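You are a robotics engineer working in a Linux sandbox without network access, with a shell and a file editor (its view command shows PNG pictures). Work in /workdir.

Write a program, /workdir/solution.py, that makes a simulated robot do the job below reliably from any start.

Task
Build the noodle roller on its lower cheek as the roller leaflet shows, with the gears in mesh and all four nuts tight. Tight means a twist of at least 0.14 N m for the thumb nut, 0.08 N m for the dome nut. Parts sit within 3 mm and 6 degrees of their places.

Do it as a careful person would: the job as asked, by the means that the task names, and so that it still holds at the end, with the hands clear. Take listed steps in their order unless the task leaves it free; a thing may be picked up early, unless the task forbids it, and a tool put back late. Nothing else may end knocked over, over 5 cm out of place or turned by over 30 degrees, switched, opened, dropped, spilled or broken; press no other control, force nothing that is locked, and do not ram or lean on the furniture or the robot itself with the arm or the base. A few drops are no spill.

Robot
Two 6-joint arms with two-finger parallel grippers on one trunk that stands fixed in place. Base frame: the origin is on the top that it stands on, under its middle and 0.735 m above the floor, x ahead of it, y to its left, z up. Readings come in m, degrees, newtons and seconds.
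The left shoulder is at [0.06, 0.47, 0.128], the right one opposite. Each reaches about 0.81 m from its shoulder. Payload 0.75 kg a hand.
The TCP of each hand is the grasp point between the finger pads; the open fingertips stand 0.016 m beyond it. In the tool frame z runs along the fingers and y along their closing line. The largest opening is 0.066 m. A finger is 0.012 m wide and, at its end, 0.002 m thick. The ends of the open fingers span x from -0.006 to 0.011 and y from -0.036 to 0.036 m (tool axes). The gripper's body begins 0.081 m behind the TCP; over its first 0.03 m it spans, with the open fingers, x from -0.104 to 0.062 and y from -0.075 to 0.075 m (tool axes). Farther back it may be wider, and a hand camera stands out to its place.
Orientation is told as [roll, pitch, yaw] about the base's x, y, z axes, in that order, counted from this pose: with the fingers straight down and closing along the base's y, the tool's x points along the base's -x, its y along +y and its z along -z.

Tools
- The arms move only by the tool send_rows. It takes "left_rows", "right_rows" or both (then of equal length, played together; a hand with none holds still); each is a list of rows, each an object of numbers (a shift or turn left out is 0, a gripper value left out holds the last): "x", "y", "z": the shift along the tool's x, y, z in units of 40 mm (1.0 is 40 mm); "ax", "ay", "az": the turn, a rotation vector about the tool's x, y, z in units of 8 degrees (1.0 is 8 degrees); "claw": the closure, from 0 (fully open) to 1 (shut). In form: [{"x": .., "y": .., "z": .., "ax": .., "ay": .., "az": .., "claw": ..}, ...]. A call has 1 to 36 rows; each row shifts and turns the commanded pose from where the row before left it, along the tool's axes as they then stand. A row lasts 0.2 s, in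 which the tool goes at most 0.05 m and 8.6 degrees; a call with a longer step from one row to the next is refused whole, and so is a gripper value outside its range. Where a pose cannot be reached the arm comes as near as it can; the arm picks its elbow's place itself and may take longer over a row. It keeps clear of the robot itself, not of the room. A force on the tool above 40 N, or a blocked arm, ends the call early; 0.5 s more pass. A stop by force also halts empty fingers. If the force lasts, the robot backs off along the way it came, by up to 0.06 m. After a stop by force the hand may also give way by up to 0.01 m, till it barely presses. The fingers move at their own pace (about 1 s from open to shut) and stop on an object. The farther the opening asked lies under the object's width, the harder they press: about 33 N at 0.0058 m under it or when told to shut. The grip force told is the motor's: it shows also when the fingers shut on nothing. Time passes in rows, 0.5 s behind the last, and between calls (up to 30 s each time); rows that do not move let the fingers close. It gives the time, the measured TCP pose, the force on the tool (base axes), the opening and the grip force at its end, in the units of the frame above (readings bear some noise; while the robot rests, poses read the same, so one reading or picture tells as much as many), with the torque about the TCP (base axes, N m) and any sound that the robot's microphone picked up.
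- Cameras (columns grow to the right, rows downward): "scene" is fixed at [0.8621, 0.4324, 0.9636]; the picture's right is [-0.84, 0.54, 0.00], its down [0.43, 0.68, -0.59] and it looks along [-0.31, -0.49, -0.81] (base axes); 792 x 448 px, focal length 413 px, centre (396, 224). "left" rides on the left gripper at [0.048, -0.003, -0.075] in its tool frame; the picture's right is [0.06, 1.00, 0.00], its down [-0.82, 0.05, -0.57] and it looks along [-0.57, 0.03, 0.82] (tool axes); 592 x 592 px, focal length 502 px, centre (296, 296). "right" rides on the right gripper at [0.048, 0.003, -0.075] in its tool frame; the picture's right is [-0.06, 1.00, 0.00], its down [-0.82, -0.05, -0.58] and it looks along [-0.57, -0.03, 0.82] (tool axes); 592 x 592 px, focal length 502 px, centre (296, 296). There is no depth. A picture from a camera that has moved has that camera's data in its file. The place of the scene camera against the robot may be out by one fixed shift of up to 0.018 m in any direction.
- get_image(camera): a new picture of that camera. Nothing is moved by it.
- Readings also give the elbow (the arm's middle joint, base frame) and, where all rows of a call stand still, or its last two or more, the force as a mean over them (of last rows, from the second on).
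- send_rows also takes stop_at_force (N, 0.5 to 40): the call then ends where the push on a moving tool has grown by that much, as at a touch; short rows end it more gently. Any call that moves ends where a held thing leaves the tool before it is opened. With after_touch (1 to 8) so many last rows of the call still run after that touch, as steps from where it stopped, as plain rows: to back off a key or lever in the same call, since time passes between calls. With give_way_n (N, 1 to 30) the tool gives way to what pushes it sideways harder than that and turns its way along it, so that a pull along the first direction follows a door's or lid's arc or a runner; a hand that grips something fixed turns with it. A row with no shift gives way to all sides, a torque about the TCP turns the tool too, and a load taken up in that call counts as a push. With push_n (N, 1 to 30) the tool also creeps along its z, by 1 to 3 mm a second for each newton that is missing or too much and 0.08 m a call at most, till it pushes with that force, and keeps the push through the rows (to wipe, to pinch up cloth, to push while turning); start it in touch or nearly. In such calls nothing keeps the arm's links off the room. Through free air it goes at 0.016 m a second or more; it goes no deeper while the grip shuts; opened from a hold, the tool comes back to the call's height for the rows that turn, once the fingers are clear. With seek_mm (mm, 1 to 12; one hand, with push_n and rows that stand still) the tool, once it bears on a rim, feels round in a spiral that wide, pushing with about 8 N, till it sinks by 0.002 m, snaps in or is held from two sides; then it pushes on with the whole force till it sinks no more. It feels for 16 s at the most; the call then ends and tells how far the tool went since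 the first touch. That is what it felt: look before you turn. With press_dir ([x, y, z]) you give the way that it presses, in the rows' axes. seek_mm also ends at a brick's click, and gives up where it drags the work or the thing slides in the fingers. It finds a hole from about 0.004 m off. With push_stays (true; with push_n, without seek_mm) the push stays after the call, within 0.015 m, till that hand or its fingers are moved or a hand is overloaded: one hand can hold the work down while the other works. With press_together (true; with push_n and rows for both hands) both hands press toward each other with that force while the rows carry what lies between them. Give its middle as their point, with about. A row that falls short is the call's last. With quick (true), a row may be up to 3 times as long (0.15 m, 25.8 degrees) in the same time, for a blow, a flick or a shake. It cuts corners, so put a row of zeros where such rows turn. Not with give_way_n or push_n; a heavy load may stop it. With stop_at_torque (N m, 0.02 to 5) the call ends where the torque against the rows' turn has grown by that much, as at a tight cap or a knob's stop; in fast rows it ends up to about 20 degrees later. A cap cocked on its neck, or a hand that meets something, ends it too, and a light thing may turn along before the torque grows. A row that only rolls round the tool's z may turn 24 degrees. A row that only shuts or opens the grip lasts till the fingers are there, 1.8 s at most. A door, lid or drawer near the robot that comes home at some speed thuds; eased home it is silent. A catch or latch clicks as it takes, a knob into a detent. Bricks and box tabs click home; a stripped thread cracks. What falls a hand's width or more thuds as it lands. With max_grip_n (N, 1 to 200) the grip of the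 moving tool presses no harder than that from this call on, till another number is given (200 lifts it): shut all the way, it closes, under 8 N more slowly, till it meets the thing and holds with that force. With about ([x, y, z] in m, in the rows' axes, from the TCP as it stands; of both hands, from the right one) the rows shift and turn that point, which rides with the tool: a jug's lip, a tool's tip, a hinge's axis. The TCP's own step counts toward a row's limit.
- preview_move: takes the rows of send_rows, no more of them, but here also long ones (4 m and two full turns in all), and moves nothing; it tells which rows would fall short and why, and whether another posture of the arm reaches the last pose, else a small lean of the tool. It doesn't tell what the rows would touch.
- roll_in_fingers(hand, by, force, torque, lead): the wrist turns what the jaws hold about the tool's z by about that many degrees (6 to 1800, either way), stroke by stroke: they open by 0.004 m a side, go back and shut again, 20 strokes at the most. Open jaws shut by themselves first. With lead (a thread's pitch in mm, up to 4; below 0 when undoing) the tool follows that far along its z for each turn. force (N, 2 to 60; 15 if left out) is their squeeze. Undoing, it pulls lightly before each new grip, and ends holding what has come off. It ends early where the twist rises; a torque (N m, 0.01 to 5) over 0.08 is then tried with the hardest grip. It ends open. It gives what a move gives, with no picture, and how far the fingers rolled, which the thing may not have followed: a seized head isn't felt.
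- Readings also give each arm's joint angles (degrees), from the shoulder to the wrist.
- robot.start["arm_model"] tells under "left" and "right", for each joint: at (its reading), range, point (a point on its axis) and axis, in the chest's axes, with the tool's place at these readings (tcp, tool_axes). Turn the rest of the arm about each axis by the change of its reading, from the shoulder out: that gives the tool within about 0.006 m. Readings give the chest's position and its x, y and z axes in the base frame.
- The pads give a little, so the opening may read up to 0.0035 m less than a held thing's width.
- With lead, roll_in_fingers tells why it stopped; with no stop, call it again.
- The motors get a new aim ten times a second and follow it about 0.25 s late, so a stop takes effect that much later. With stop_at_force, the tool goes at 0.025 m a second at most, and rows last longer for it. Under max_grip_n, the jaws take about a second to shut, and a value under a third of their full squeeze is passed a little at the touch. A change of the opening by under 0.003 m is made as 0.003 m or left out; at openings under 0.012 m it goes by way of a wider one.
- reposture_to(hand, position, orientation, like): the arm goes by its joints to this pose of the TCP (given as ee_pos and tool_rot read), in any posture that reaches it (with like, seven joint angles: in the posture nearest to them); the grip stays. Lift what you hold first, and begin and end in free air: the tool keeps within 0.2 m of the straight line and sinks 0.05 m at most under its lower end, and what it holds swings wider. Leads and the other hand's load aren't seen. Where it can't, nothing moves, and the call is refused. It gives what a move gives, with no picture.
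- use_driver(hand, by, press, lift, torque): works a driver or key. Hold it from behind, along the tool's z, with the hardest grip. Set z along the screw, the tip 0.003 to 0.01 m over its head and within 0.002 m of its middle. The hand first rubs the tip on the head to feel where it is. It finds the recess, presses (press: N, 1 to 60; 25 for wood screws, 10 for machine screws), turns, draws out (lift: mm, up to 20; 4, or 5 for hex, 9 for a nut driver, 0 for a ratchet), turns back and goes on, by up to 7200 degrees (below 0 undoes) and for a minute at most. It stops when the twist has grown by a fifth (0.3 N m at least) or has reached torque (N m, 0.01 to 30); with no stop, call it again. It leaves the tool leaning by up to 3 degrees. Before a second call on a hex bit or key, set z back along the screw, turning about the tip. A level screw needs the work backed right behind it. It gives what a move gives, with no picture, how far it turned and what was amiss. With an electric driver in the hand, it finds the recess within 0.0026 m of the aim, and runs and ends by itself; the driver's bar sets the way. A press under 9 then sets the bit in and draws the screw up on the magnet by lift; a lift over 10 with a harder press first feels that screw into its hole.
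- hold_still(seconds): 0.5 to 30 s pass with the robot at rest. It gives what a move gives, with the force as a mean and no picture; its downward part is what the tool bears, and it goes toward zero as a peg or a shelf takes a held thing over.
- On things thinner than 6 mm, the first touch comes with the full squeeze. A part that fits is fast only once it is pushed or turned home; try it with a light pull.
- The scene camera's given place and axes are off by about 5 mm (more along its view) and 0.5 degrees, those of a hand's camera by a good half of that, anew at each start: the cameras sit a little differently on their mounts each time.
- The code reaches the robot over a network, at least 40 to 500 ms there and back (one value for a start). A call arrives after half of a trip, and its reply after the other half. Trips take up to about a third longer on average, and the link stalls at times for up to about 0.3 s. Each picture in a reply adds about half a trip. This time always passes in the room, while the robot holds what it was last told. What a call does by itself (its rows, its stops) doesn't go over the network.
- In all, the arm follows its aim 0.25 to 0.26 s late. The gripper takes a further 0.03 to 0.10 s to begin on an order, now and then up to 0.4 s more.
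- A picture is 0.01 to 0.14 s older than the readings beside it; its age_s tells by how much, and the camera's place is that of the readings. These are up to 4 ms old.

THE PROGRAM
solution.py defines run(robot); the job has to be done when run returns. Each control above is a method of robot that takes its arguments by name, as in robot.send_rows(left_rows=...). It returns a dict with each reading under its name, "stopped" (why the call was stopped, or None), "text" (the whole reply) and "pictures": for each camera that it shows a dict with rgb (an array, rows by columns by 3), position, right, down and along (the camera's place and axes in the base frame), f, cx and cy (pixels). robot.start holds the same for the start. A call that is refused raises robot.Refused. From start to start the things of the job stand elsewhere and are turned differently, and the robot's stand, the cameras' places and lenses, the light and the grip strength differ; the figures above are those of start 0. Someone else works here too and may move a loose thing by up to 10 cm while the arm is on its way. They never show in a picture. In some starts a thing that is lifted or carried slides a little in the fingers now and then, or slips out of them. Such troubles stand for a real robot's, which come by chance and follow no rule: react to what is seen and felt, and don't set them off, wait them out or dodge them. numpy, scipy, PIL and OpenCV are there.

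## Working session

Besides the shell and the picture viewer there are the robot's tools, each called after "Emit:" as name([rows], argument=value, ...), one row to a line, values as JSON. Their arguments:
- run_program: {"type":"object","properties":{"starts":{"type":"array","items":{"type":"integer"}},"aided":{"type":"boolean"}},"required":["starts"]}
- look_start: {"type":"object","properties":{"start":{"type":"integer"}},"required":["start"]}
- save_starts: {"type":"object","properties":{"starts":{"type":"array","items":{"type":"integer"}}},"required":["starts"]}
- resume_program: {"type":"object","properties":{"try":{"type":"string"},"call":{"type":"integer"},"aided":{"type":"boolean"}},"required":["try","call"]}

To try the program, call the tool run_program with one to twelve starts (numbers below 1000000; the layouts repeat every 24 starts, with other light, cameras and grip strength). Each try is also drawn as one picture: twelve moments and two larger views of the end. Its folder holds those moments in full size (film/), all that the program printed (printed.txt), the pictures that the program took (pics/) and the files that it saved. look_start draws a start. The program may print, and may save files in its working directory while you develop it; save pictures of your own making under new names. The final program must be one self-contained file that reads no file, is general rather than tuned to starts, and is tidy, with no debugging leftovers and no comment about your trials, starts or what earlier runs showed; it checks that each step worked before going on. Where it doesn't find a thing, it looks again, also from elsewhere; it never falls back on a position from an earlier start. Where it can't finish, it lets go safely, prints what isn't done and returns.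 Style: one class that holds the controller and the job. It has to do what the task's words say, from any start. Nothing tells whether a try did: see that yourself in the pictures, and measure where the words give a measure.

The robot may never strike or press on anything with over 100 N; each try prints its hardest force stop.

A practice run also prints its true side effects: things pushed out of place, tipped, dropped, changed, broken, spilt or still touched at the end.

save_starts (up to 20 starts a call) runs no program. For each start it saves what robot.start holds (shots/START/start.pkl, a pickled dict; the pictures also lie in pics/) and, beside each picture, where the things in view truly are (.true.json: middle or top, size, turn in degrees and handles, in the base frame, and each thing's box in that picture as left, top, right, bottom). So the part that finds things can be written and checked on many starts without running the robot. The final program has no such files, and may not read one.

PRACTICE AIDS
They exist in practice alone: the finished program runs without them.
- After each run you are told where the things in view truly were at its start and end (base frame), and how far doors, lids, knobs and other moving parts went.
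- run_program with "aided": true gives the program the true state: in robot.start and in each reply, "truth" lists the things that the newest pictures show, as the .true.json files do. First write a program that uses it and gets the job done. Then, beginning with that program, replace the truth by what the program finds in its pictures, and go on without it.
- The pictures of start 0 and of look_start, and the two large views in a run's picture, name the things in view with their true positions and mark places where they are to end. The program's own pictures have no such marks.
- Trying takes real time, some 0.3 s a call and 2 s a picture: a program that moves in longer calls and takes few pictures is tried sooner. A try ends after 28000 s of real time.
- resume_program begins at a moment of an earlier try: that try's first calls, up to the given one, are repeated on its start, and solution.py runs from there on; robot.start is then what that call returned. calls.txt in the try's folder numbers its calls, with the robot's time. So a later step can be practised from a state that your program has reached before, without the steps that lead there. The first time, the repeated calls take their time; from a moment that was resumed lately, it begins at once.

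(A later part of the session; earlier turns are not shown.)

```bash
cd /workdir && cat src/a_geometry.py src/b_shapes.py
```

```text
"""Builds the noodle roller with two tilted hands, by fitting part models to the hand cameras' pictures.

Poses are 4x4 matrices in metres, angles are degrees. The working frame is the roller board's: its origin
is on the table under the middle of the lower cheek's bush holes, and x points to the cheek's foot.
"""
from collections import Counter
from itertools import product
from types import SimpleNamespace as Record

import cv2
import numpy as np
from scipy.optimize import least_squares
from scipy.spatial import ConvexHull
from scipy.spatial.transform import Rotation

MM = 1e-3
HANDS = ("left", "right")
SIDE = {"left": -1, "right": 1}


# ---------------------------------------------------------------- frames

def shift(x=0.0, y=0.0, z=0.0):
    x, y, z = np.broadcast_arrays(x, y, z)
    pose = np.tile(np.eye(4), x.shape + (1, 1))
    pose[..., 0, 3], pose[..., 1, 3], pose[..., 2, 3] = x, y, z
    return pose


def spin(axis, degrees):
    angle = np.radians(degrees)
    i, j = {"x": (1, 2), "y": (2, 0), "z": (0, 1)}[axis]
    pose = np.zeros(np.shape(angle) + (4, 4)) + np.eye(4)
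    pose[..., i, i] = pose[..., j, j] = np.cos(angle)
    pose[..., j, i], pose[..., i, j] = np.sin(angle), -np.sin(angle)
    return pose


def frame(axes, origin):
    pose = np.eye(4)
    pose[:3, :3], pose[:3, 3] = axes, origin
    return pose


def inverse(pose):
    return np.linalg.inv(pose)


def placed(pose, points):
    return np.asarray(points) @ pose[:3, :3].T + pose[:3, 3]


def twist(change):
    """The pose that a rotation vector (radians) and a shift make."""
    return frame(cv2.Rodrigues(np.array(change[:3], float))[0], change[3:])


def about(point, motion):
    return shift(*point) @ motion @ shift(*-point)


def untwist(pose):
    return np.r_[Rotation.from_matrix(pose[:3, :3]).as_rotvec(), pose[:3, 3]]


def norm(vectors):
    return np.sqrt((np.asarray(vectors) ** 2).sum(-1))


def unit(vectors):
    return vectors / np.maximum(norm(vectors), 1e-12)[..., None]


def gap(a, b):
    """Distance and angle between two poses."""
    change = untwist(inverse(a) @ b)
    return norm(change[3:]), np.degrees(norm(change[:3]))


def heading(vector):
    return np.degrees(np.arctan2(vector[..., 1], vector[..., 0]))


def yaw_of(pose):
    return heading(pose[..., :3, 0])


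def tilt_of(pose):
    return np.degrees(np.arccos(np.clip(pose[..., 2, 2], -1, 1)))


def wrapped(angle, period=360.0):
    return (angle + period / 2) % period - period / 2


def leaning(azimuth, lean):
    """Fingers down, swung out toward the azimuth; with a positive lean the camera is on the upper side."""
    return spin("z", azimuth) @ spin("y", 180.0 - np.asarray(lean)) @ spin("z", 180.0)


def grid(*ranges):
    return [values.ravel() for values in np.meshgrid(*ranges, indexing="ij")]


# ---------------------------------------------------------------- the arm

UPPER_ARM, FOREARM, HAND_LENGTH, ELBOW_CROOK = 0.30587, 0.3, 0.19975, 11.226
JOINT_LOW = np.array([-110, -70, 27, -125, 16, -171])
JOINT_HIGH = np.array([110, 67, 160, 125, 122, 171])
DEAD_BAND, BAND_PER_LEVER = np.array([0.22, 0.1, 0.53, 0.15, 0.13, 0.3]), np.array([0, 72, 0, 0, 0, 0])
LEAD, LEAD_PER_LEVER = np.array([0, 0.33, 0.3, 0, 0, 0]), np.array([0, 167, 170, 170, 170, 0])
FRICTION_DOUBT = np.array([[[1, tie], [tie, 1]] for tie in (0.5, 0.3, 0.3, 0.8, 0.8, 0.8)]) * np.array(
    [0.12, 0.3, 0.3, 0.1, 0.13, 0.1])[:, None, None] ** 2
AIM_NOISE = np.array([0.08, 0.12, 0.2, 0.25, 0.22, 0.25])
STIFFNESS = np.array([1.4, 4.2, 4.1, 0.7, 1.5, 0.28])
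STICKY = np.arange(6) < 3
LEAST_MOTION = np.array([0.025, 0.025, 0.035, 0.1, 0.07, 0.2])
SAG = np.array([0, 0.25, 0, 0, 0, 0])
PARKED = np.array([-15.0, -25, 95, 0, 70, 0])
FULL_OPENING = 0.0662
FINGERTIP = np.array([3.4, 0, 16.5]) * MM


def links(arm, joints):
    """Poses of the elbow, the wrist and the tool in the base frame for six joint angles."""
    q = np.moveaxis(np.asarray(joints, float), -1, 0)
    side = SIDE[arm.hand]
    elbow = shift(*arm.shoulder) @ spin("z", side * q[0]) @ spin("y", q[1] + ELBOW_CROOK) @ shift(z=UPPER_ARM)
    wrist = elbow @ spin("y", q[2] - ELBOW_CROOK) @ shift(z=FOREARM) @ spin("z", side * q[3]) @ spin("y", q[4])
    return elbow, wrist, wrist @ spin("z", side * q[5]) @ shift(z=HAND_LENGTH)


def forward(arm, joints):
    return links(arm, joints)[2]


def jacobian(arm, joints, point=(0, 0, 0)):
    """Turn (radians) and shift of a point of the tool for a degree of each joint, in the base frame."""
    elbow, wrist, tool = links(arm, joints)
    side = SIDE[arm.hand]
    axes = np.array([(0, 0, side), elbow[:3, 1], elbow[:3, 1], side * unit(wrist[:3, 3] - elbow[:3, 3]),
                     wrist[:3, 1], side * tool[:3, 2]])
    levers = placed(tool, point) - ([arm.shoulder] * 2 + [elbow[:3, 3]] + [wrist[:3, 3]] * 3)
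    return np.radians(np.c_[axes, np.cross(axes, levers)].T)


def backward(arm, pose):
    """Joint angles for tool poses in the base frame; out of reach, the elbow comes out straight."""
    side = SIDE[arm.hand]
    wrist = pose[..., :3, 3] - HAND_LENGTH * pose[..., :3, 2] - arm.shoulder
    bend = np.arccos(np.clip((norm(wrist) ** 2 - UPPER_ARM ** 2 - FOREARM ** 2) / (2 * UPPER_ARM * FOREARM), -1, 1))
    lift = np.arctan2(norm(wrist[..., :2]), wrist[..., 2])
    lift = np.degrees(lift - np.arctan2(FOREARM * np.sin(bend), UPPER_ARM + FOREARM * np.cos(bend)))
    swing, bend = heading(wrist), np.degrees(bend)
    rest = np.swapaxes(spin("z", swing) @ spin("y", lift + bend), -1, -2) @ pose
    roll = np.degrees(np.arctan2(rest[..., 2, 1], -rest[..., 2, 0]))
    return np.stack([side * swing, lift - ELBOW_CROOK, bend + ELBOW_CROOK, side * heading(rest[..., :3, 2]),
                     tilt_of(rest), side * roll], -1)


def joint_margin(joints):
    """How far the joints are from their limits, and the wrist from passing over the shoulder."""
    return np.minimum(np.minimum(joints - JOINT_LOW, JOINT_HIGH - joints).min(-1), 3 * (joints @ (0, 1, 0.5, 0, 0, 0) - 5))


def box_points(low, high, spacing=11):
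    """Points over the faces of a box; all in mm."""
    ranges = [np.linspace(a, b, 2 + int((b - a) / spacing)) for a, b in zip(low, high)]
    points = np.stack(grid(*ranges), 1)
    return points[((points == low) | (points == high)).any(1)]


def finger_points():
    """Points over the finger on the +y side of shut jaws, in mm from its tip."""
    points = []
    for back in (0, 3, 6, 10, 15, 21, 28, 37, 48, 59, 69, 80):
        half = 5 + 0.22 * back + 0.0014 * back ** 2 if back < 75 else 20
        for x in np.linspace(-half, half, 3 + int(half / 7)):
            points += [(x, y, -back) for y in (0, min(1 + 0.44 * back, 23))]
    return np.array(points)


FINGER = FINGERTIP + finger_points() * MM
HAND_BODY = np.vstack([
    box_points((-16, -75, -101), (19, 75, -76), 9),
    box_points((19, -35, -106), (35, 35, -95)),
    box_points((-26, -30, -215), (26, 30, -101), 15),
    box_points((-68, -17, -135), (-26, 17, -108), 14),
    placed(shift(-85, 0, -105) @ spin("y", 25), box_points((-20, -27, -13), (20, 27, 13))),
    placed(shift(52.5, 0, -84) @ spin("y", -35), box_points((-8, -11, -8), (8, 11, 8))),
]) * MM
HAND_CORNERS = HAND_BODY[ConvexHull(HAND_BODY).vertices]
HAND_MARGIN = np.r_[np.tile(np.clip(0.05 * (FINGERTIP[2] - FINGER[:, 2]), 0, 3 * MM), 2), [4 * MM] * len(HAND_BODY)]
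UPPER_ARM_BALLS = placed(shift(z=-UPPER_ARM) @ spin("y", -ELBOW_CROOK), MM * np.array(
    [(0, 0, z) for z in range(120, 240, 20)] + [(x, y, z) for x, z in ((0, 250), (0, 290), (50, 300)) for y in (-22, 22)]))
LIMB_RADII = np.repeat([33, 50, 40], [6, 6, 10]) * MM


def hand_points(opening):
    finger = FINGER + (0, opening / 2, 0)
    return np.vstack([finger, finger * (1, -1, 1), HAND_BODY])


# ---------------------------------------------------------------- solids

def block(low, high):
    """A box between two corners given in mm."""
    low, high = np.array(low) * MM, np.array(high) * MM
    return Record(pose=shift(*(low + high) / 2), half=(high - low) / 2, round=False)


def drum(radius, bottom, top, x=0, y=0):
    """An upright cylinder given in mm."""
    return Record(pose=shift(x * MM, y * MM, (bottom + top) * MM / 2),
                  half=np.array([radius, radius, (top - bottom) / 2]) * MM, round=True)


def solids_at(pose, solids):
    return [Record(pose=pose @ solid.pose, half=solid.half, round=solid.round) for solid in solids]


def distances(points, solid):
    local = np.abs((points - solid.pose[:3, 3]) @ solid.pose[:3, :3])
    if solid.round:
        beyond = np.stack([np.hypot(local[..., 0], local[..., 1]), local[..., 2]], -1) - solid.half[1:]
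    else:
        beyond = local - solid.half
    return norm(np.maximum(beyond, 0)) + np.minimum(beyond.max(-1), 0)


def clearance(points, margins, solids, enough=0.015):
    """The least room that balls round the points have to the table and the solids.

    The balls count as larger against thin solids, which might otherwise pass between them.
    """
    room = min(enough, (points[:, 2] - margins).min())
    if not solids:
        return room
    poses = np.array([solid.pose for solid in solids])
    extent = (np.abs(poses[:, :3, :3]) @ np.array([solid.half for solid in solids])[..., None])[..., 0]
    extent += enough + np.max(margins)
    near = ((poses[:, :3, 3] + extent > points.min(0)) & (poses[:, :3, 3] - extent < points.max(0))).all(1)
    for index in np.flatnonzero(near):
        swelling = 2 * np.minimum(margins, 2 * MM) * (solids[index].half[:2].max() < 6.5 * MM)
        room = min(room, (distances(points, solids[index]) - margins - swelling).min())
    return room


def hidden(points, eye, solids, skin=0.3 * MM):
    """Which points the solids hide from the eye."""
    if not solids or not len(points):
        return np.zeros(len(points), bool)
    poses = np.array([solid.pose for solid in solids])
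    half = np.array([solid.half for solid in solids])[:, None] - skin
    rounded = np.array([solid.round for solid in solids])[:, None]
    start = (points - poses[:, None, :3, 3]) @ poses[:, :3, :3]
    ray = (eye - points) @ poses[:, :3, :3] + 1e-12
    first, second = (-half - start) / ray, (half - start) / ray
    enter, leave = np.minimum(first, second).max(-1), np.maximum(first, second).min(-1)
    a = (ray[..., :2] ** 2).sum(-1)
    b = (ray[..., :2] * start[..., :2]).sum(-1)
    root = np.sqrt(np.maximum(b * b - a * ((start[..., :2] ** 2).sum(-1) - half[..., 0] ** 2), 0))
    enter = np.where(rounded, np.maximum(enter, (-b - root) / a), enter)
    leave = np.where(rounded, np.minimum(leave, (root - b) / a), leave)
    return (np.minimum(leave, 1) > np.maximum(enter, 0)).any(0)


ROLLING_HAND = [drum(42, -220, -135), drum(110, -135, -88), drum(80, -88, -73), drum(46, -73, -40), drum(40, -40, -20),
                drum(34, -20, -3), drum(25, -3, 17)]


def arm_solids(arm, joints, opening):
    """Rough solids round an arm, in the base frame."""
    elbow, _, tool = links(arm, joints)
    half = opening / MM / 2
    hand = [block((-16, -75, -101), (35, 75, -76)), block((-106, -28, -135), (0, 28, -88)),
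            block((35, -12, -100), (64, 12, -73)), block((-28, -32, -220), (28, 32, -101))]
    for wide, thick, low, high in ((7, 5, 9, 17), (10, 10, -3, 9), (16, 19, -25, -3), (27, 24, -76, -25)):
        hand += [block((3.4 - wide, y, low), (3.4 + wide, y + thick, high)) for y in (half, -half - thick)]
    return solids_at(tool, hand) + solids_at(elbow @ spin("y", joints[2] - ELBOW_CROOK), [drum(40, -30, 300)])


# ---------------------------------------------------------------- the kit (mm)

def circle(radius, x=0, y=0, count=40):
    angle = np.linspace(0, 2 * np.pi, count, endpoint=False)
    return np.c_[x + radius * np.cos(angle), y + radius * np.sin(angle)]


def rectangle(x0, x1, y0, y1):
    return np.array([(x0, y0), (x1, y0), (x1, y1), (x0, y1)], float)


def square(side):
    return rectangle(-side / 2, side / 2, -side / 2, side / 2)


def edge(a, b, face, other_face, sharp, spacing):
    """Samples of an edge: place, direction, both faces' normals, whether it is a crease, length."""
    length = norm(b - a)
    count = max(1, round(length / spacing))
    return [np.r_[(a + (b - a) * (k + 0.5) / count) * MM, unit(b - a), face, other_face, sharp, length * MM / count]
            for k in range(count)]


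def loft(levels, spacing=1.6, ends=(True, True)):
    """Edges of a body through anticlockwise outlines, each given with its height."""
    rings = [np.c_[outline, np.full(len(outline), height)] for outline, height in levels]
    walls = [unit(np.cross(np.roll(low + high, -1, 0) - low - high, high - low)) for low, high in zip(rings, rings[1:])]
    up = np.tile([0.0, 0, 1], (len(rings[0]), 1))
    faces = [-up] + walls + [up]
    samples = []
    for k, ring in enumerate(rings):
        wanted = ends[0] if k == 0 else ends[1] or k < len(walls)
        for i, corner in enumerate(ring):
            if wanted:
                below, above = faces[k][i], faces[k + 1][i]
                samples += edge(corner, ring[(i + 1) % len(ring)], below, above, below @ above < 0.5, spacing)
            if k < len(walls):
                before, after = walls[k][i - 1], walls[k][i]
                samples += edge(corner, rings[k + 1][i], before, after, before @ after < 0.1, spacing)
    return samples


def prism(outline, bottom, top, **options):
    return loft([(outline, bottom), (outline, top)], **options)


def mouth(outline, height, facing, spacing=1.6):
    """Edges of a hole's rim in a face that looks up (1) or down (-1)."""
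    ring, face = np.c_[outline, np.full(len(outline), height)][::-1], (0, 0, facing)
    return [sample for a, b in zip(ring, np.roll(ring, -1, 0)) for sample in edge(a, b, face, face, True, spacing)]


def turned(profile, x=0, y=0, count=40, **options):
    """Edges of a round body, from its radii and their heights."""
    return loft([(circle(radius, x, y, count), height) for radius, height in profile], **options)


def gear_outline():
    tooth = [(11.55, -10.1), (14.85, -6), (16.7, -2.1), (16.7, 2.1), (14.85, 6), (11.55, 10.1)]
    return np.array([(radius * np.cos(angle), radius * np.sin(angle)) for middle in range(0, 360, 30)
                     for radius, offset in tooth for angle in [np.radians(middle + offset)]])


def shape(edges, solids, period=0, middle=None):
    """A model; it looks the same again when turned about its z by the period (0: by any angle)."""
    edges = np.array(edges)
    _, spread_out = np.unique(np.round(edges[:, :3] / (5 * MM)), axis=0, return_index=True)
    middle = (edges[:, :3].min(0) + edges[:, :3].max(0)) / 2 if middle is None else np.array(middle) * MM
    return Record(edges=edges, points=edges[spread_out, :3], solids=solids, period=period, middle=middle,
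                  radius=norm(edges[:, :3] - middle).max())


def joined(parts):
    """One model of several parts of the assembly."""
    edges = [np.c_[placed(part.home, part.shape.edges[:, :3]),
                   part.shape.edges[:, 3:12] @ np.kron(np.eye(3), part.home[:3, :3].T), part.shape.edges[:, 12:]]
             for part in parts]
    return shape(np.vstack(edges), [solid for part in parts for solid in solids_at(part.home, part.shape.solids)], 360)


def roller_shape(square_top, thread_top=None):
    edges = (turned([(4.9, 0), (6, 1.1), (6, 13)], count=24) + prism(circle(14), 13, 103.4, spacing=3)
             + prism(circle(6, count=24), 103.4, 123)
             + loft([(square(7.7), 123), (square(7.7), square_top - 0.5), (square(6.8), square_top)]))
    solids = [drum(6, 1, 13), drum(14, 13, 103.4), drum(6, 103.4, 123),
              block((-3.8, -3.8, 123), (3.8, 3.8, square_top - 0.5))]
    if thread_top:
        edges += turned([(2.85, square_top), (2.85, thread_top - 1.2), (1.7, thread_top)], count=16)
        solids.append(drum(2.85, square_top, thread_top - 0.8))
    return shape(edges, solids, 90)


BOARD_TOP = 12 * MM
RODS = [(58, 0), (0, 64), (0, -64)]
LONG_AXLE, SHORT_AXLE = AXLES = [(0, 14.6), (0, -14.6)]
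CHEEK_SIDE = [(86, 46), (76, 46), (70, 21), (24, 21), (24, 72), (14, 82), (-14, 82), (-24, 72)]
CHEEK_OUTLINE = np.array(CHEEK_SIDE + [(x, -y) for x, y in CHEEK_SIDE[::-1]], float)
CHEEK_SOLIDS = [block((-24, -72, 0), (24, 72, 10)), block((-14, -82, 0), (14, 82, 10)),
                block((24, -21, 0), (76, 21, 10)), block((76, -46, 0), (86, 46, 10))]
CHEEK_EDGES = prism(CHEEK_OUTLINE, 0, 10, spacing=2.5, ends=(False, True))
BUSH_HOLES = [sample for axle in AXLES for sample in mouth(circle(9.77, *axle, 24), 10, 1)]

SHAPES = {
    "lower cheek": shape(CHEEK_EDGES + BUSH_HOLES, CHEEK_SOLIDS, 360),
    "rod": shape(turned([(3.9, 0), (3.9, 120.8), (2.7, 122)], count=24, ends=(False, True)), [drum(4, 0, 121.3)]),
    "upper cheek": shape(
        CHEEK_EDGES + BUSH_HOLES + [sample for rod in RODS for sample in mouth(circle(5.15, *rod, 16), 10, 1)],
        CHEEK_SOLIDS, 360, (17, 0, 5)),
    "bush": shape(
        prism(circle(12.53), 9, 16) + turned([(8, 0), (8.9, 0.9), (8.9, 9)])
        + mouth(circle(7.1, count=24), 16, 1) + mouth(circle(6.7, count=24), 0, -1),
        [drum(12.5, 9, 16), drum(8.9, 0.7, 9)]),
    "thumb nut": shape(
        prism(circle(13.5), 4, 15) + prism(circle(8, count=24), 0, 4)
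        + mouth(circle(4.35, count=16), 15, 1) + mouth(circle(4.9, count=16), 0, -1),
        [drum(13.5, 4, 15), drum(8, 0, 4)]),
    "dome nut": shape(
        prism(circle(10.8), 0.4, 11.4) + turned([(10.4, 11.4), (8.4, 16), (4.3, 19.1)], ends=(False, True))
        + mouth(circle(3.8, count=16), 0, -1), [drum(10.8, 0.4, 11.4), drum(8.4, 11.4, 16), drum(4.3, 16, 19)]),
    "gear": shape(
        prism(gear_outline(), 0, 10) + mouth(square(8.35), 10, 1) + mouth(square(8.35), 0, -1),
        [drum(11.6, 0, 10)] + [solid for angle in range(0, 180, 30)
                               for solid in solids_at(spin("z", angle), [block((-15.3, -1.7, 0), (15.3, 1.7, 10))])], 90),
    "crank": shape(
        prism(circle(9.5), 0, 16) + prism(rectangle(0, 60, -5.55, 5.55), 11.6, 15.6)
        + turned([(4.6, 16), (8.1, 21), (8.1, 42), (4.6, 46.2)], 55)
        + mouth(square(8.4), 16, 1) + mouth(square(8.4), 0, -1),
        [drum(9.5, 0, 16), block((7, -5.5, 11.6), (60, 5.5, 15.6)), drum(8, 21, 42, 55), drum(4.6, 16, 46, 55)],
        360, (18, 0, 13)),
    "sleeve": shape(
        prism(circle(7.95, count=32), 0, 99, spacing=3) + mouth(circle(4.55, count=16), 99, 1)
        + mouth(circle(4.55, count=16), 0, -1), [drum(8, 0, 99)]),
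    "short roller": roller_shape(134),
    "long roller": roller_shape(149, 159),
}
LEAFLET = shape(mouth(rectangle(-305, 0, -211, 211), 0, 1, spacing=8), [block((-305, -211, -4), (0, 211, 0))])
LEAFLET_SLOPE = 60.6
BOARD_LINE = np.array(mouth(rectangle(-65.5, 236.2, -365.7, 366.2), 11.75, 1, spacing=5))
BOARD = block((-80, -380, 0), (250, 380, 12))
FIXTURES = [BOARD, block((40, -312, 12), (80, -188, 32)), drum(4, 12, 29, 169, 275),
            block((160, 323, 12), (180, 335, 24)), block((10, 182, 12), (50, 198, 26)),
            block((10, 332, 12), (50, 348, 26)), block((101, 235, 12), (115, 295, 26)),
            *[drum(4, 12, 34, -35, y) for y in (-190, -250, -310)],
            *[drum(5.5, 12, 24, x, side * y) for x, y in ((91.5, 30), (-30, 50), (0, 88)) for side in (-1, 1)]]
KIT_PLACES = [("lower cheek", (0, 0, 12)), ("upper cheek", (30, 265, 26)), ("long roller", (60, -210, 14.3)),
              ("short roller", (60, -290, 14.3)), ("sleeve", (-35, -190, 12)), ("sleeve", (-35, -250, 12)),
              ("sleeve", (-35, -310, 12)), *[("rod", (*rod, 22)) for rod in RODS]]


# ---------------------------------------------------------------- grips and seats (mm)

AZIMUTHS, LEANS = grid(np.arange(0, 360, 10), np.arange(-180, 180, 3))


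def grip_site(width, low, high, x=0, y=0, beyond=5, every=10, first=0, cost=0.0):
    """Tool poses in a part's frame that take an upright band of it, for each azimuth and lean.

    Their blindness tells how far the part's foot is out of the hand camera's sight.
    """
    sine, cosine = np.sin(np.radians(LEANS)), np.cos(np.radians(LEANS))
    height = (low + high) / 2 - np.clip(2 * cosine, -1, 1) * ((high - low) / 2 - 1.2 - 5 * np.abs(sine))
    tools = (shift(x * MM, y * MM) @ spin("z", AZIMUTHS) @ shift(beyond * sine * MM, 0, height * MM)
             @ leaning(0, LEANS) @ shift(*-FINGERTIP))
    foot = inverse(tools @ shift(0.048, 0, -0.075) @ spin("y", -35))[:, :3, 3]
    return Record(width=width * MM, tools=tools, centre=np.array([x, y, (low + high) / 2]) * MM,
                  blindness=0.2 * np.maximum(np.degrees(np.arccos(unit(foot)[:, 2])) - 22, 0),
                  cost=np.where((AZIMUTHS - first) % every, np.inf, cost))


GRIP_SITES = {
    "bush": [grip_site(25, 9, 16), grip_site(25, 11, 16, beyond=1, cost=4)],
    "thumb nut": [grip_site(27, 3, 15), grip_site(27, 8, 15, beyond=3, cost=4)],
    "dome nut": [grip_site(21.5, 1, 11.4), grip_site(21.5, 5, 11.4, beyond=3, cost=4)],
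    "gear": [grip_site(33.4, 1, 10, every=30), grip_site(33.4, 4, 10, beyond=3, every=30, cost=4)],
    "sleeve": [grip_site(16, 79, 99, beyond=11), grip_site(16, 76, 99, beyond=3.5, cost=3)],
    "short roller": [grip_site(12, 106, 123, beyond=7)],
    "long roller": [grip_site(12, 106, 123, beyond=7)],
    "crank": [grip_site(19, 2, 16, beyond=7), grip_site(16.2, 23, 42, x=55, beyond=9, cost=3),
              grip_site(19, 0, 11, beyond=3, cost=3), grip_site(16.2, 21, 42, x=55, beyond=3.5, cost=4)],
    "upper cheek": ([grip_site(42, -4, 10, x=x, every=180, cost=(x - 17) / 4) for x in (32, 37, 44, 52)]
                    + [grip_site(48, -4, 10, y=side * y, every=180, first=90, cost=y / 4)
                       for side in (-1, 1) for y in (29, 34, 41, 50)]
                    + [grip_site(42, 0, 10, x=34, every=180, cost=10)]
                    + [grip_site(48, 0, 10, y=y, every=180, first=90, cost=14) for y in (-32, 32)]),
}


THREADS = {"thumb nut": Record(pitch=1.25 * MM, top=15 * MM, width=27 * MM, twist=0.14),
           "dome nut": Record(pitch=1.0 * MM, top=11.4 * MM, width=21.6 * MM, twist=0.08)}
BITES = np.array([13, 10, 8.5, 7, 5.5]) * MM
KNOB = GRIP_SITES["crank"][1]
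FRAMEWORK = ("lower cheek", "rod", "sleeve", "upper cheek")
KEYED = ("gear", "crank")
TURNING = KEYED + ("short roller", "long roller")


def seat(kind, place, height, depth, mate, yaw=0):
    """Where a part ends in the assembly, how far above that it first meets its mate, and the mate's kind."""
    return Record(kind=kind, pose=shift(*np.array([*place, height]) * MM) @ spin("z", yaw), depth=depth * MM, mate=mate)


SEATS = [
    *[seat("bush", axle, 13, 9, "lower cheek") for axle in AXLES],
    seat("short roller", SHORT_AXLE, 16, 13, "bush", yaw=15), seat("long roller", LONG_AXLE, 16, 13, "bush"),
    *[seat("sleeve", rod, 22, 122, "rod") for rod in RODS],
    seat("upper cheek", (0, 0), 121, 54, "lower cheek"),
    seat("bush", SHORT_AXLE, 122, 28, "short roller"), seat("bush", LONG_AXLE, 122, 53, "long roller"),
    *[seat("thumb nut", rod, 131, 13, "rod") for rod in RODS],
    seat("gear", SHORT_AXLE, 139, 11, "short roller", yaw=15), seat("gear", LONG_AXLE, 139, 36, "long roller"),
    seat("crank", LONG_AXLE, 149, 26, "long roller", yaw=180),
    seat("dome nut", LONG_AXLE, 165, 10, "long roller"),
]
```

```bash
cd /workdir && cat src/d_control.py
```

```text
# ---------------------------------------------------------------- the job

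SURVEY = [(30, 50, 15, 0), (-10, -20, 35, 10), (-50, 190, 15, 0), (-70, 370, 15, 0), (70, 390, 15, 0), (220, 370, 10, 10),
          (220, 200, 10, 15), (210, 30, 10, 20), (40, 30, 0, 35), (220, 120, -25, 35), (210, 330, 25, 30),
          (40, 400, 30, 25), (-70, 340, -20, 25), (-30, 150, -30, 30)]
POSTS = [(0, 0.3), (-30, 0.3), (0, 0.36), (-30, 0.38)]
LIFT, HOVER, JAW_PLAY, BERTH = 25 * MM, 18 * MM, 7 * MM, 14 * MM
REGRIP_COST = 8.0
MISHAPS = 5
WARNINGS = ("out of reach", "leant on something")
ASSEMBLY_MIDDLE = np.array([15, 0, 95]) * MM


class Trouble(Exception):
    """A step did not work."""


class RollerBuilder:
    def __init__(self, robot):
        self.robot = robot
        self.arms, self.parts, self.views, self.fixtures = {}, [], [], list(FIXTURES)
        self.assembly, self.stances, self.failures = np.eye(4), {}, []
        self.in_work = self.last_moved = None
        for hand in HANDS:
            model = robot.start["arm_model"][hand]
            self.arms[hand] = Record(
                hand=hand, shoulder=np.round(robot.start["chest position"], 3) + model["point"][1], base=np.eye(4),
                offsets=np.zeros(6), friction=np.zeros((6, 2)), doubt=FRICTION_DOUBT, held=None)
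        self.read(robot.start)
        for hand, arm in self.arms.items():
            arm.aim = forward(arm, arm.told)
            arm.mount = inverse(arm.aim) @ picture_pose(robot.start["pictures"][hand])

    # ------------------------------------------------------------ moving

    def read(self, reply):
        """Takes over a reply's readings; the tool's pose sharpens the rounded joint angles."""
        self.reply = reply
        for hand, arm in self.arms.items():
            told = np.delete(reply[f"{hand}_joint angles"], 2)
            tool = forward(arm, told)
            turn = Rotation.from_euler("xyz", reply[f"{hand}_tool_rot"], degrees=True).as_matrix() * (-1, 1, -1)
            miss = np.r_[Rotation.from_matrix(turn @ tool[:3, :3].T).as_rotvec(), reply[f"{hand}_ee_pos"] - tool[:3, 3]]
            weights = 1 / np.repeat([6e-4, 0.12 * MM], 3)
            slopes = jacobian(arm, told) * weights[:, None]
            arm.told = told + np.linalg.solve(slopes.T @ slopes + np.eye(6) / 0.03 ** 2, slopes.T @ (miss * weights))
            arm.width = reply[f"{hand}_width"]

    @staticmethod
    def joints(arm):
        return arm.told + arm.offsets

    def other(self, arm):
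        return self.arms[HANDS[arm.hand == "left"]]

    def tool(self, arm):
        return arm.base @ forward(arm, self.joints(arm))

    @staticmethod
    def solve(arm, poses):
        return backward(arm, inverse(arm.base) @ poses)

    @staticmethod
    def margin(arm, joints):
        return np.minimum(joint_margin(joints), joint_margin(joints - arm.offsets))

    @staticmethod
    def rows_to(arm, aim):
        """Rows that command a pose in the base frame, or else an opening of the jaws."""
        if np.isscalar(aim):
            return [{"claw": float(np.clip(1 - aim / 0.066, 0, 1))}]
        rows, start, change = [], arm.aim, untwist(inverse(arm.aim) @ aim)
        fastest = 8.4 if norm(np.delete(change, 2)) > 1e-7 else 23.9
        for share in np.linspace(0, 1, 2 + int(max(np.divide(gap(start, aim), (0.045, fastest)))))[1:]:
            step = untwist(inverse(arm.aim) @ start @ twist(change * share))
            values = np.r_[np.degrees(step[:3]) / 8, step[3:] / 0.04].round(5)
            rows.append(dict(zip(("ax", "ay", "az", "x", "y", "z"), values.tolist())))
            arm.aim = arm.aim @ twist(step)
        return rows

    def send(self, arm, aims, **options):
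        """Commands a series of poses and openings."""
        self.last_moved, rows = arm, [row for aim in aims for row in self.rows_to(arm, aim)]
        for first in range(0, len(rows), 36):
            self.read(self.robot.send_rows(**{f"{arm.hand}_rows": rows[first:first + 36]}, **options))
            amiss = self.reply["stopped"] or next((words for words in WARNINGS if words in self.reply["text"]), None)
            if amiss:
                arm.aim, arm.in_step = forward(arm, arm.told), False
                raise Trouble(f"the {arm.hand} arm reported: {amiss}")

    def synchronise(self, arm):
        """Makes the commanded pose known again by commanding it outright; for free air only."""
        turn = Rotation.from_matrix(arm.aim[:3, :3] * (-1, 1, -1)).as_euler("xyz", degrees=True)
        self.read(self.robot.reposture_to(hand=arm.hand, position=arm.aim[:3, 3].tolist(), orientation=turn.tolist(),
                                          like=np.insert(arm.told, 2, 0).tolist()))
        arm.in_step = True

    def regain(self, arm):
        """After a stop: rises a little from where the hand has got to."""
        if not arm.in_step:
            arm.aim = shift(z=8 * MM) @ arm.aim
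            self.synchronise(arm)

    @staticmethod
    def aim_for(arm, joints, slack=0, push=0):
        """The pose to command: as far past the joint angles as weight and friction hold each joint back.

        slack tells how each joint is moving, from -1 to 1; push is the downward force that the tool is to exert.
        """
        lever = jacobian(arm, joints, (0, 0, -0.1))[5]
        lead = LEAD + LEAD_PER_LEVER * lever + (DEAD_BAND - BAND_PER_LEVER * lever) * slack
        lead += (arm.friction[:, 0] * (1 - slack) + arm.friction[:, 1] * (1 + slack)) / 2
        lead -= np.degrees(push * jacobian(arm, joints, FINGERTIP * (0, 0, 1))[5]) / STIFFNESS
        return forward(arm, joints - arm.offsets + lead)

    def follow(self, arm, path, push=None, point=FINGERTIP):
        """Runs through joint angles. Without a push the tool is in free air, and the friction is learnt.

        In free air a nearly straight arm comes to rest at a sure height only while it stretches, so it ends
        by righting the tool a little about a point.
        """
        slopes = jacobian(arm, path[-1], point)
        stretch = np.linalg.solve(slopes, np.r_[0.7 * slopes[:3, 1], 0, 0, 0])
        if push is None and stretch[2] < -1:
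            path = [*path[:-1], *(path[-1] - back * (stretch + SAG / 4) for back in (2, 2, 1, 0))]
        start = before = self.joints(arm)
        slack, aims = np.zeros(6), []
        for joints in path:
            slack, before = np.clip(slack + (joints - before) / LEAST_MOTION, -1, 1), joints
            aims.append(self.aim_for(arm, joints, slack, push or 0))
        self.send(arm, aims)
        miss = before - self.joints(arm)
        miss -= stretch * (stretch @ miss) / (stretch @ stretch + 1)
        if push is None and np.abs(miss).max() < 1.8:
            self.learn(arm, slack, miss, np.maximum(np.abs(self.joints(arm) - start), np.ptp(path, axis=0) - 0.5))

    @staticmethod
    def learn(arm, slack, miss, motion):
        """Kalman step for how far each joint has to be overdriven backward and forward."""
        forgotten = min(1.0, 0.03 + motion[:5].max() / 50)
        doubt, ways = arm.doubt + forgotten * (FRICTION_DOUBT - arm.doubt), np.c_[1 - slack, 1 + slack] / 2
        driven, stuck = ~STICKY | (np.abs(slack) > 0.8), STICKY & (motion < 0.03)
        shared = (doubt * ways[:, None]).sum(2)
        gain = shared * (driven / ((shared * ways).sum(1) + AIM_NOISE ** 2))[:, None]
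        arm.friction = np.clip(arm.friction + gain * (miss + 0.15 * slack * stuck)[:, None], -1, 1)
        arm.doubt = doubt - (gain * ~stuck[:, None])[:, :, None] * shared[:, None]

    def line(self, arm, poses, point):
        """Joint angles for tool poses; a sticky joint is left alone where the others can place the point."""
        path, weights = [self.joints(arm)], 1 / np.r_[[np.radians(0.35)] * 3, 0.1 * MM, 0.1 * MM, 0.4 * MM]
        for exact in self.solve(arm, np.array(poses)):
            slopes, kept, best = jacobian(arm, exact, point) * weights[:, None], np.zeros(6, bool), exact
            for joint in (2, 0, 1):
                kept[joint] = True
                change = (path[-1] - exact) * kept
                change[~kept] = np.linalg.lstsq(slopes[:, ~kept], -slopes @ change, rcond=None)[0]
                kept[joint] = norm(slopes @ change) < 1.5
                best = exact + change if kept[joint] else best
            path.append(best)
        return path[1:]

    def glide(self, arm, goal, step=8 * MM, point=FINGERTIP, push=None):
        """Goes to a pose, a point of the tool moving straight in steps of at most this length."""
        start = self.tool(arm) @ shift(*point)
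        change = untwist(inverse(start) @ goal @ shift(*point))
        count = int(max(norm(change[3:]), 0.15 * norm(change[:3])) / step) + 1
        poses = [start @ twist(change * (k + 1) / count) @ shift(*-point) for k in range(count)]
        self.follow(arm, self.line(arm, poses, point), push, point)

    def settle(self, arm, goal, point=FINGERTIP):
        """Corrects the tool's pose until the sticky joints are right and a point of the tool is in its place."""
        for attempt in range(9):
            wanted = self.line(arm, [goal], point)[0] - self.joints(arm)
            miss = placed(goal, point) - placed(self.tool(arm), point)
            if norm(miss) < (0.9 + attempt / 10) * MM and (attempt > 3 or np.abs(wanted[STICKY]).max() < 0.06):
                return
            self.glide(arm, goal, point=point)

    def jaws(self, arm, opening, **options):
        self.send(arm, [opening], **options)

    # ------------------------------------------------------------ keeping clear

    def solids(self, *skipped):
        """Everything that stands on the table."""
        return self.fixtures + [solid for part in self.parts if not part.holder and all(part is not s for s in skipped)
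                                for solid in solids_at(part.pose, part.shape.solids)]

    def body(self, arm, joints=None, opening=None):
        return solids_at(arm.base, arm_solids(arm, self.joints(arm) if joints is None else joints, opening or arm.width))

    def obstacles(self, arm, *skipped):
        return self.solids(*skipped) + self.body(self.other(arm))

    @staticmethod
    def room(arm, joints, solids, opening, load=np.zeros((0, 3)), caution=1.0):
        """How much room the arm has, with the points of a load in its tool frame."""
        elbow, wrist, tool = (arm.base @ link for link in links(arm, joints))
        limbs = np.vstack([placed(elbow, UPPER_ARM_BALLS), np.linspace(elbow[:3, 3], wrist[:3, 3], 10)])
        return min(clearance(limbs, LIMB_RADII, solids),
                   clearance(placed(tool, np.vstack([hand_points(opening), load])),
                             np.r_[caution * HAND_MARGIN, np.zeros(len(load))], solids))

    @staticmethod
    def between(arm, start, goal, distance=0.036, angle=7.5):
        """A straight way in joint space, in steps of at most this size, without its start."""
        poses = forward(arm, np.linspace(start, goal, 9))
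        count = max(max(d / distance, a / angle) for d, a in map(gap, poses, poses[1:])) * 8
        return np.linspace(start, goal, int(count) + 2)[1:]

    def passage(self, arm, ends):
        """A test of straight ways in joint space; only what is near at one of the ends may be passed closely there."""
        load = placed(arm.held.grip, arm.held.shape.points) if arm.held else np.zeros((0, 3))
        places, everything = forward(arm, ends)[:, :3, 3], self.obstacles(arm)

        def room(joints, solids):
            return self.room(arm, joints, solids, arm.width, load)

        def clear(joints):
            widening = 0.12 * np.maximum(norm(forward(arm, joints)[:3, 3] - places) - 0.015, 0) - MM
            return room(joints, everything) > BERTH or all(
                room(joints, solids) > min(BERTH, *widening + spare) for spare, solids in groups.items())

        def free(a, b):
            steps = self.between(arm, a, b, 0.008, 4)
            return all(clear(joints) for first in (4, 0, 2, 6, 1, 3, 5, 7) for joints in steps[first::8])

        groups = {}
        for solid in everything:
            groups.setdefault(tuple(room(end, [solid]) for end in ends), []).append(solid)
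        return free

    def exits(self, arm, joints):
        """Ways straight up from a pose, as far as the arm reaches and nothing comes nearer."""
        solids, ways = self.obstacles(arm), [[joints]]
        spare = min(BERTH, self.room(arm, joints, solids, arm.width) - MM)
        for higher in self.solve(arm, shift(z=np.arange(1, 8) * 0.025) @ arm.base @ forward(arm, joints)):
            if self.margin(arm, higher) < 1 or self.room(arm, higher, solids, arm.width) < spare:
                break
            ways.append(ways[-1] + [higher])
        return ways

    def route(self, arm, goal):
        """Corners of a free way to the goal: ways branch out from both ends, straight up at first, until two meet."""
        if self.margin(arm, goal) < -8 or self.room(arm, goal, self.body(self.other(arm)), arm.width) < 0:
            raise Trouble(f"the {arm.hand} arm cannot go there")
        ends = np.array([self.joints(arm), goal])
        free, trees, chance = self.passage(arm, ends), [self.exits(arm, end) for end in ends], np.random.default_rng(0)

        def pairs():
            yield from sorted(product(*trees), key=lambda pair: len(pair[0]) ** 2 + len(pair[1]) ** 2)
            for side in np.arange(1200) % 2:
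                way = trees[side][chance.integers(len(trees[side]))]
                corner = way[-1] + chance.normal((0, -5, 3, 0, 0, 0), (4, 4, 7, 9, 9, 15)) * chance.uniform(0.3, 2.5)
                if self.margin(arm, corner) > 1 and free(way[-1], corner):
                    trees[side].append(way + [corner])
                    highest = sorted(trees[1 - side], key=lambda other: -forward(arm, other[-1])[2, 3])
                    for other in highest[0], highest[chance.integers(len(highest))]:
                        yield (other, trees[1][-1]) if side else (trees[0][-1], other)

        for out, back in pairs():
            if free(out[-1], back[-1]):
                way, rest = out[:1], out[1:] + back[::-1]
                while rest:
                    rest = rest[next((k for k in range(len(rest) - 1, 0, -1) if free(way[-1], rest[k])), 0):]
                    way.append(rest.pop(0))
                return way
        raise Trouble(f"the {arm.hand} arm finds no free way")

    def travel(self, arm, goal):
        way = self.route(arm, goal)
        self.follow(arm, np.vstack([self.between(arm, a, b) for a, b in zip(way, way[1:])]))

    def park(self, arm):
        if np.abs(self.joints(arm) - PARKED)[:3].max() > 6:
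            self.travel(arm, np.r_[PARKED[:5], self.joints(arm)[5]])

    def make_way(self, arm, *tools):
        """Sends the other hand to watch the assembly from a post that is clear of these poses of this hand."""
        def clear(joints, post):
            return self.room(arm, joints, self.body(other, post), FULL_OPENING, caution=5) > 0.01

        other, work = self.other(arm), self.solve(arm, np.array(tools))
        post = next((post for post in other.posts if all(clear(joints, post) for joints in work)), PARKED)
        if np.abs(self.joints(other) - post).max() > 4:
            if not clear(self.joints(arm), post):
                self.park(arm)
            self.travel(other, post)
        if other.width < FULL_OPENING - 2 * MM:
            self.jaws(other, FULL_OPENING)
        if not other.in_step:
            self.synchronise(other)

    # ------------------------------------------------------------ looking

    def snapshot(self, arm):
        view = make_view(self.robot.get_image(camera=arm.hand)["pictures"][arm.hand], self.tool(arm) @ arm.mount)
        view.arm, view.told, view.blockers = arm, arm.told, self.body(self.other(arm))
        mask_fingers(view, arm.mount, arm.width + (MM if arm.held else 0))
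        return view

    def viewpoint(self, arm, target, swing, slant, distance, lowest=0.0):
        """Joint angles that aim the camera at a point, or None.

        It looks as nearly as it can at this slant from straight down, and swung aside from the arm's direction.
        """
        direction = spin("z", heading(target - placed(arm.base, arm.shoulder)) + swing) @ spin("y", 180 - slant)
        poses = leaning(*grid(np.arange(0, 360, 10), np.arange(-60, 90, 5)))
        cameras = poses @ arm.mount @ spin("x", 6)
        poses[:, :3, 3] = target - cameras[:, :3, 2] * distance - cameras[:, :3, 3]
        joints = self.solve(arm, poses)
        cost = np.degrees(np.arccos(np.clip(cameras[:, :3, 2] @ direction[:3, 2], -1, 1)))
        cost += 0.04 * np.abs(joints - self.joints(arm)).sum(1)
        usable, solids = np.flatnonzero((self.margin(arm, joints) > 2) & (poses[:, 2, 3] > lowest)), self.obstacles(arm)
        return next((joints[index] for index in sorted(usable, key=cost.item)
                     if self.room(arm, joints[index], solids, FULL_OPENING) > 0.012), None)

    def look(self, arm, *aim, **options):
        """Takes a picture from a viewpoint; None where the arm does not get there."""
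        joints = self.viewpoint(arm, *aim, **options)
        if joints is None:
            return None
        try:
            self.travel(arm, joints)
            self.jaws(arm, FULL_OPENING)
        except Trouble as trouble:
            LOG('TROUBLE look', trouble)
            self.regain(arm)
            return None
        return self.snapshot(arm)

    def sight(self, view, doubt):
        """Locates a hand camera's view on the board and keeps that for the arm's calibration."""
        cheeks = [part.pose for part in self.parts if "cheek" in part.kind and not part.holder]
        view.located, view.information = locate_camera(view, cheeks, self.solids(), doubt)

    def calibrate(self, arm):
        """Fits the joints' offsets, the arm's place and the camera's turn to the located views."""
        views = [view for view in self.views if view.arm is arm]
        told, seen = np.array([view.told for view in views]), inverse(np.array([view.located for view in views]))
        floor = np.diag(np.repeat([np.radians(0.05), 0.2 * MM], 3) ** 2)
        weights = [np.linalg.cholesky(inverse(4 * inverse(view.information + np.eye(6)) + floor)).T for view in views]
        scales = np.r_[[3] * 6, np.radians([0.35, 0.35, 0]), 0.02, 0.02, 0.003, np.radians([0.3, 0.3])]

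        def misfit(values):
            change = values * scales
            arm.offsets, arm.base = change[:6], self.base @ about(arm.shoulder, twist(change[6:12]))
            arm.mount = about(FINGERTIP, twist(np.r_[change[12:], 0, 0, 0, 0])) @ arm.first_mount
            off = seen @ arm.base @ forward(arm, told + arm.offsets) @ arm.mount
            off = np.c_[Rotation.from_matrix(off[:, :3, :3]).as_rotvec(), off[:, :3, 3]]
            return np.r_[(weights @ off[..., None]).ravel(), values]

        values = least_squares(misfit, 0 * scales, loss="soft_l1").x
        misfit(least_squares(misfit, values, loss="cauchy", f_scale=2).x)
        for view in views:
            view.pose = arm.base @ forward(arm, view.told + arm.offsets) @ arm.mount

    def find_bench(self):
        """Moves the hands out of the scene camera's way and finds the board and the leaflet."""
        for arm in self.arms.values():
            way = [arm.told, arm.told - (0, 16, 0, 0, 0, 0), PARKED]
            self.follow(arm, np.vstack([self.between(arm, a, b) for a, b in zip(way, way[1:])]))
            self.synchronise(arm)
        picture = self.robot.get_image(camera="scene")["pictures"]["scene"]
        given = picture_pose(picture)
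        self.scene = make_view(picture, given)
        board, match = find_board(self.scene)
        if match < 0.5:
            raise Trouble("the roller board is not to be seen")
        for kind, place in KIT_PLACES:
            self.add(kind, shift(*np.array(place) * MM))
        self.scene.pose = inverse(board) @ given
        self.sight(self.scene, 1)
        self.scene.pose = self.scene.located
        board = given @ inverse(self.scene.pose)
        self.base = inverse(shift(*board[:2, 3]) @ spin("z", yaw_of(board)))
        self.leaflet, = solids_at(find_leaflet(self.scene)[0], LEAFLET.solids)
        self.fixtures.append(self.leaflet)
        for arm in self.arms.values():
            arm.base = self.base

    def add(self, kind, pose):
        """Notes a part; home is its pose in the assembly, once it belongs to that."""
        home = pose if kind in ("lower cheek", "rod") else None
        self.parts.append(Record(kind=kind, shape=SHAPES[kind], pose=pose, holder=None, home=home,
                                 least_share=0.4 if kind == "thumb nut" else 0.52))

    def survey(self, arm):
        """Photographs the arm's half of the table, and calibrates the arm on these pictures."""
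        side, given_mount, views = -SIDE[arm.hand], arm.mount, []
        for number, (x, y, swing, slant) in enumerate(SURVEY):
            target = np.array([x, side * y, 15]) * MM
            view = self.look(arm, target, side * swing, slant, 0.1 + 0.25 / np.cos(np.radians(slant)), lowest=0.22)
            if view is None:
                continue
            views.append(view)
            arm.first_mount = locate_mount(views, given_mount)
            self.sight(view, 5 if number < 2 else 1.5)
            self.views.append(view)
            self.calibrate(arm)
        self.park(arm)
        posts = [self.viewpoint(arm, ASSEMBLY_MIDDLE, side * swing, 62, distance) for swing, distance in POSTS]
        arm.posts = [post for post in posts if post is not None]
```

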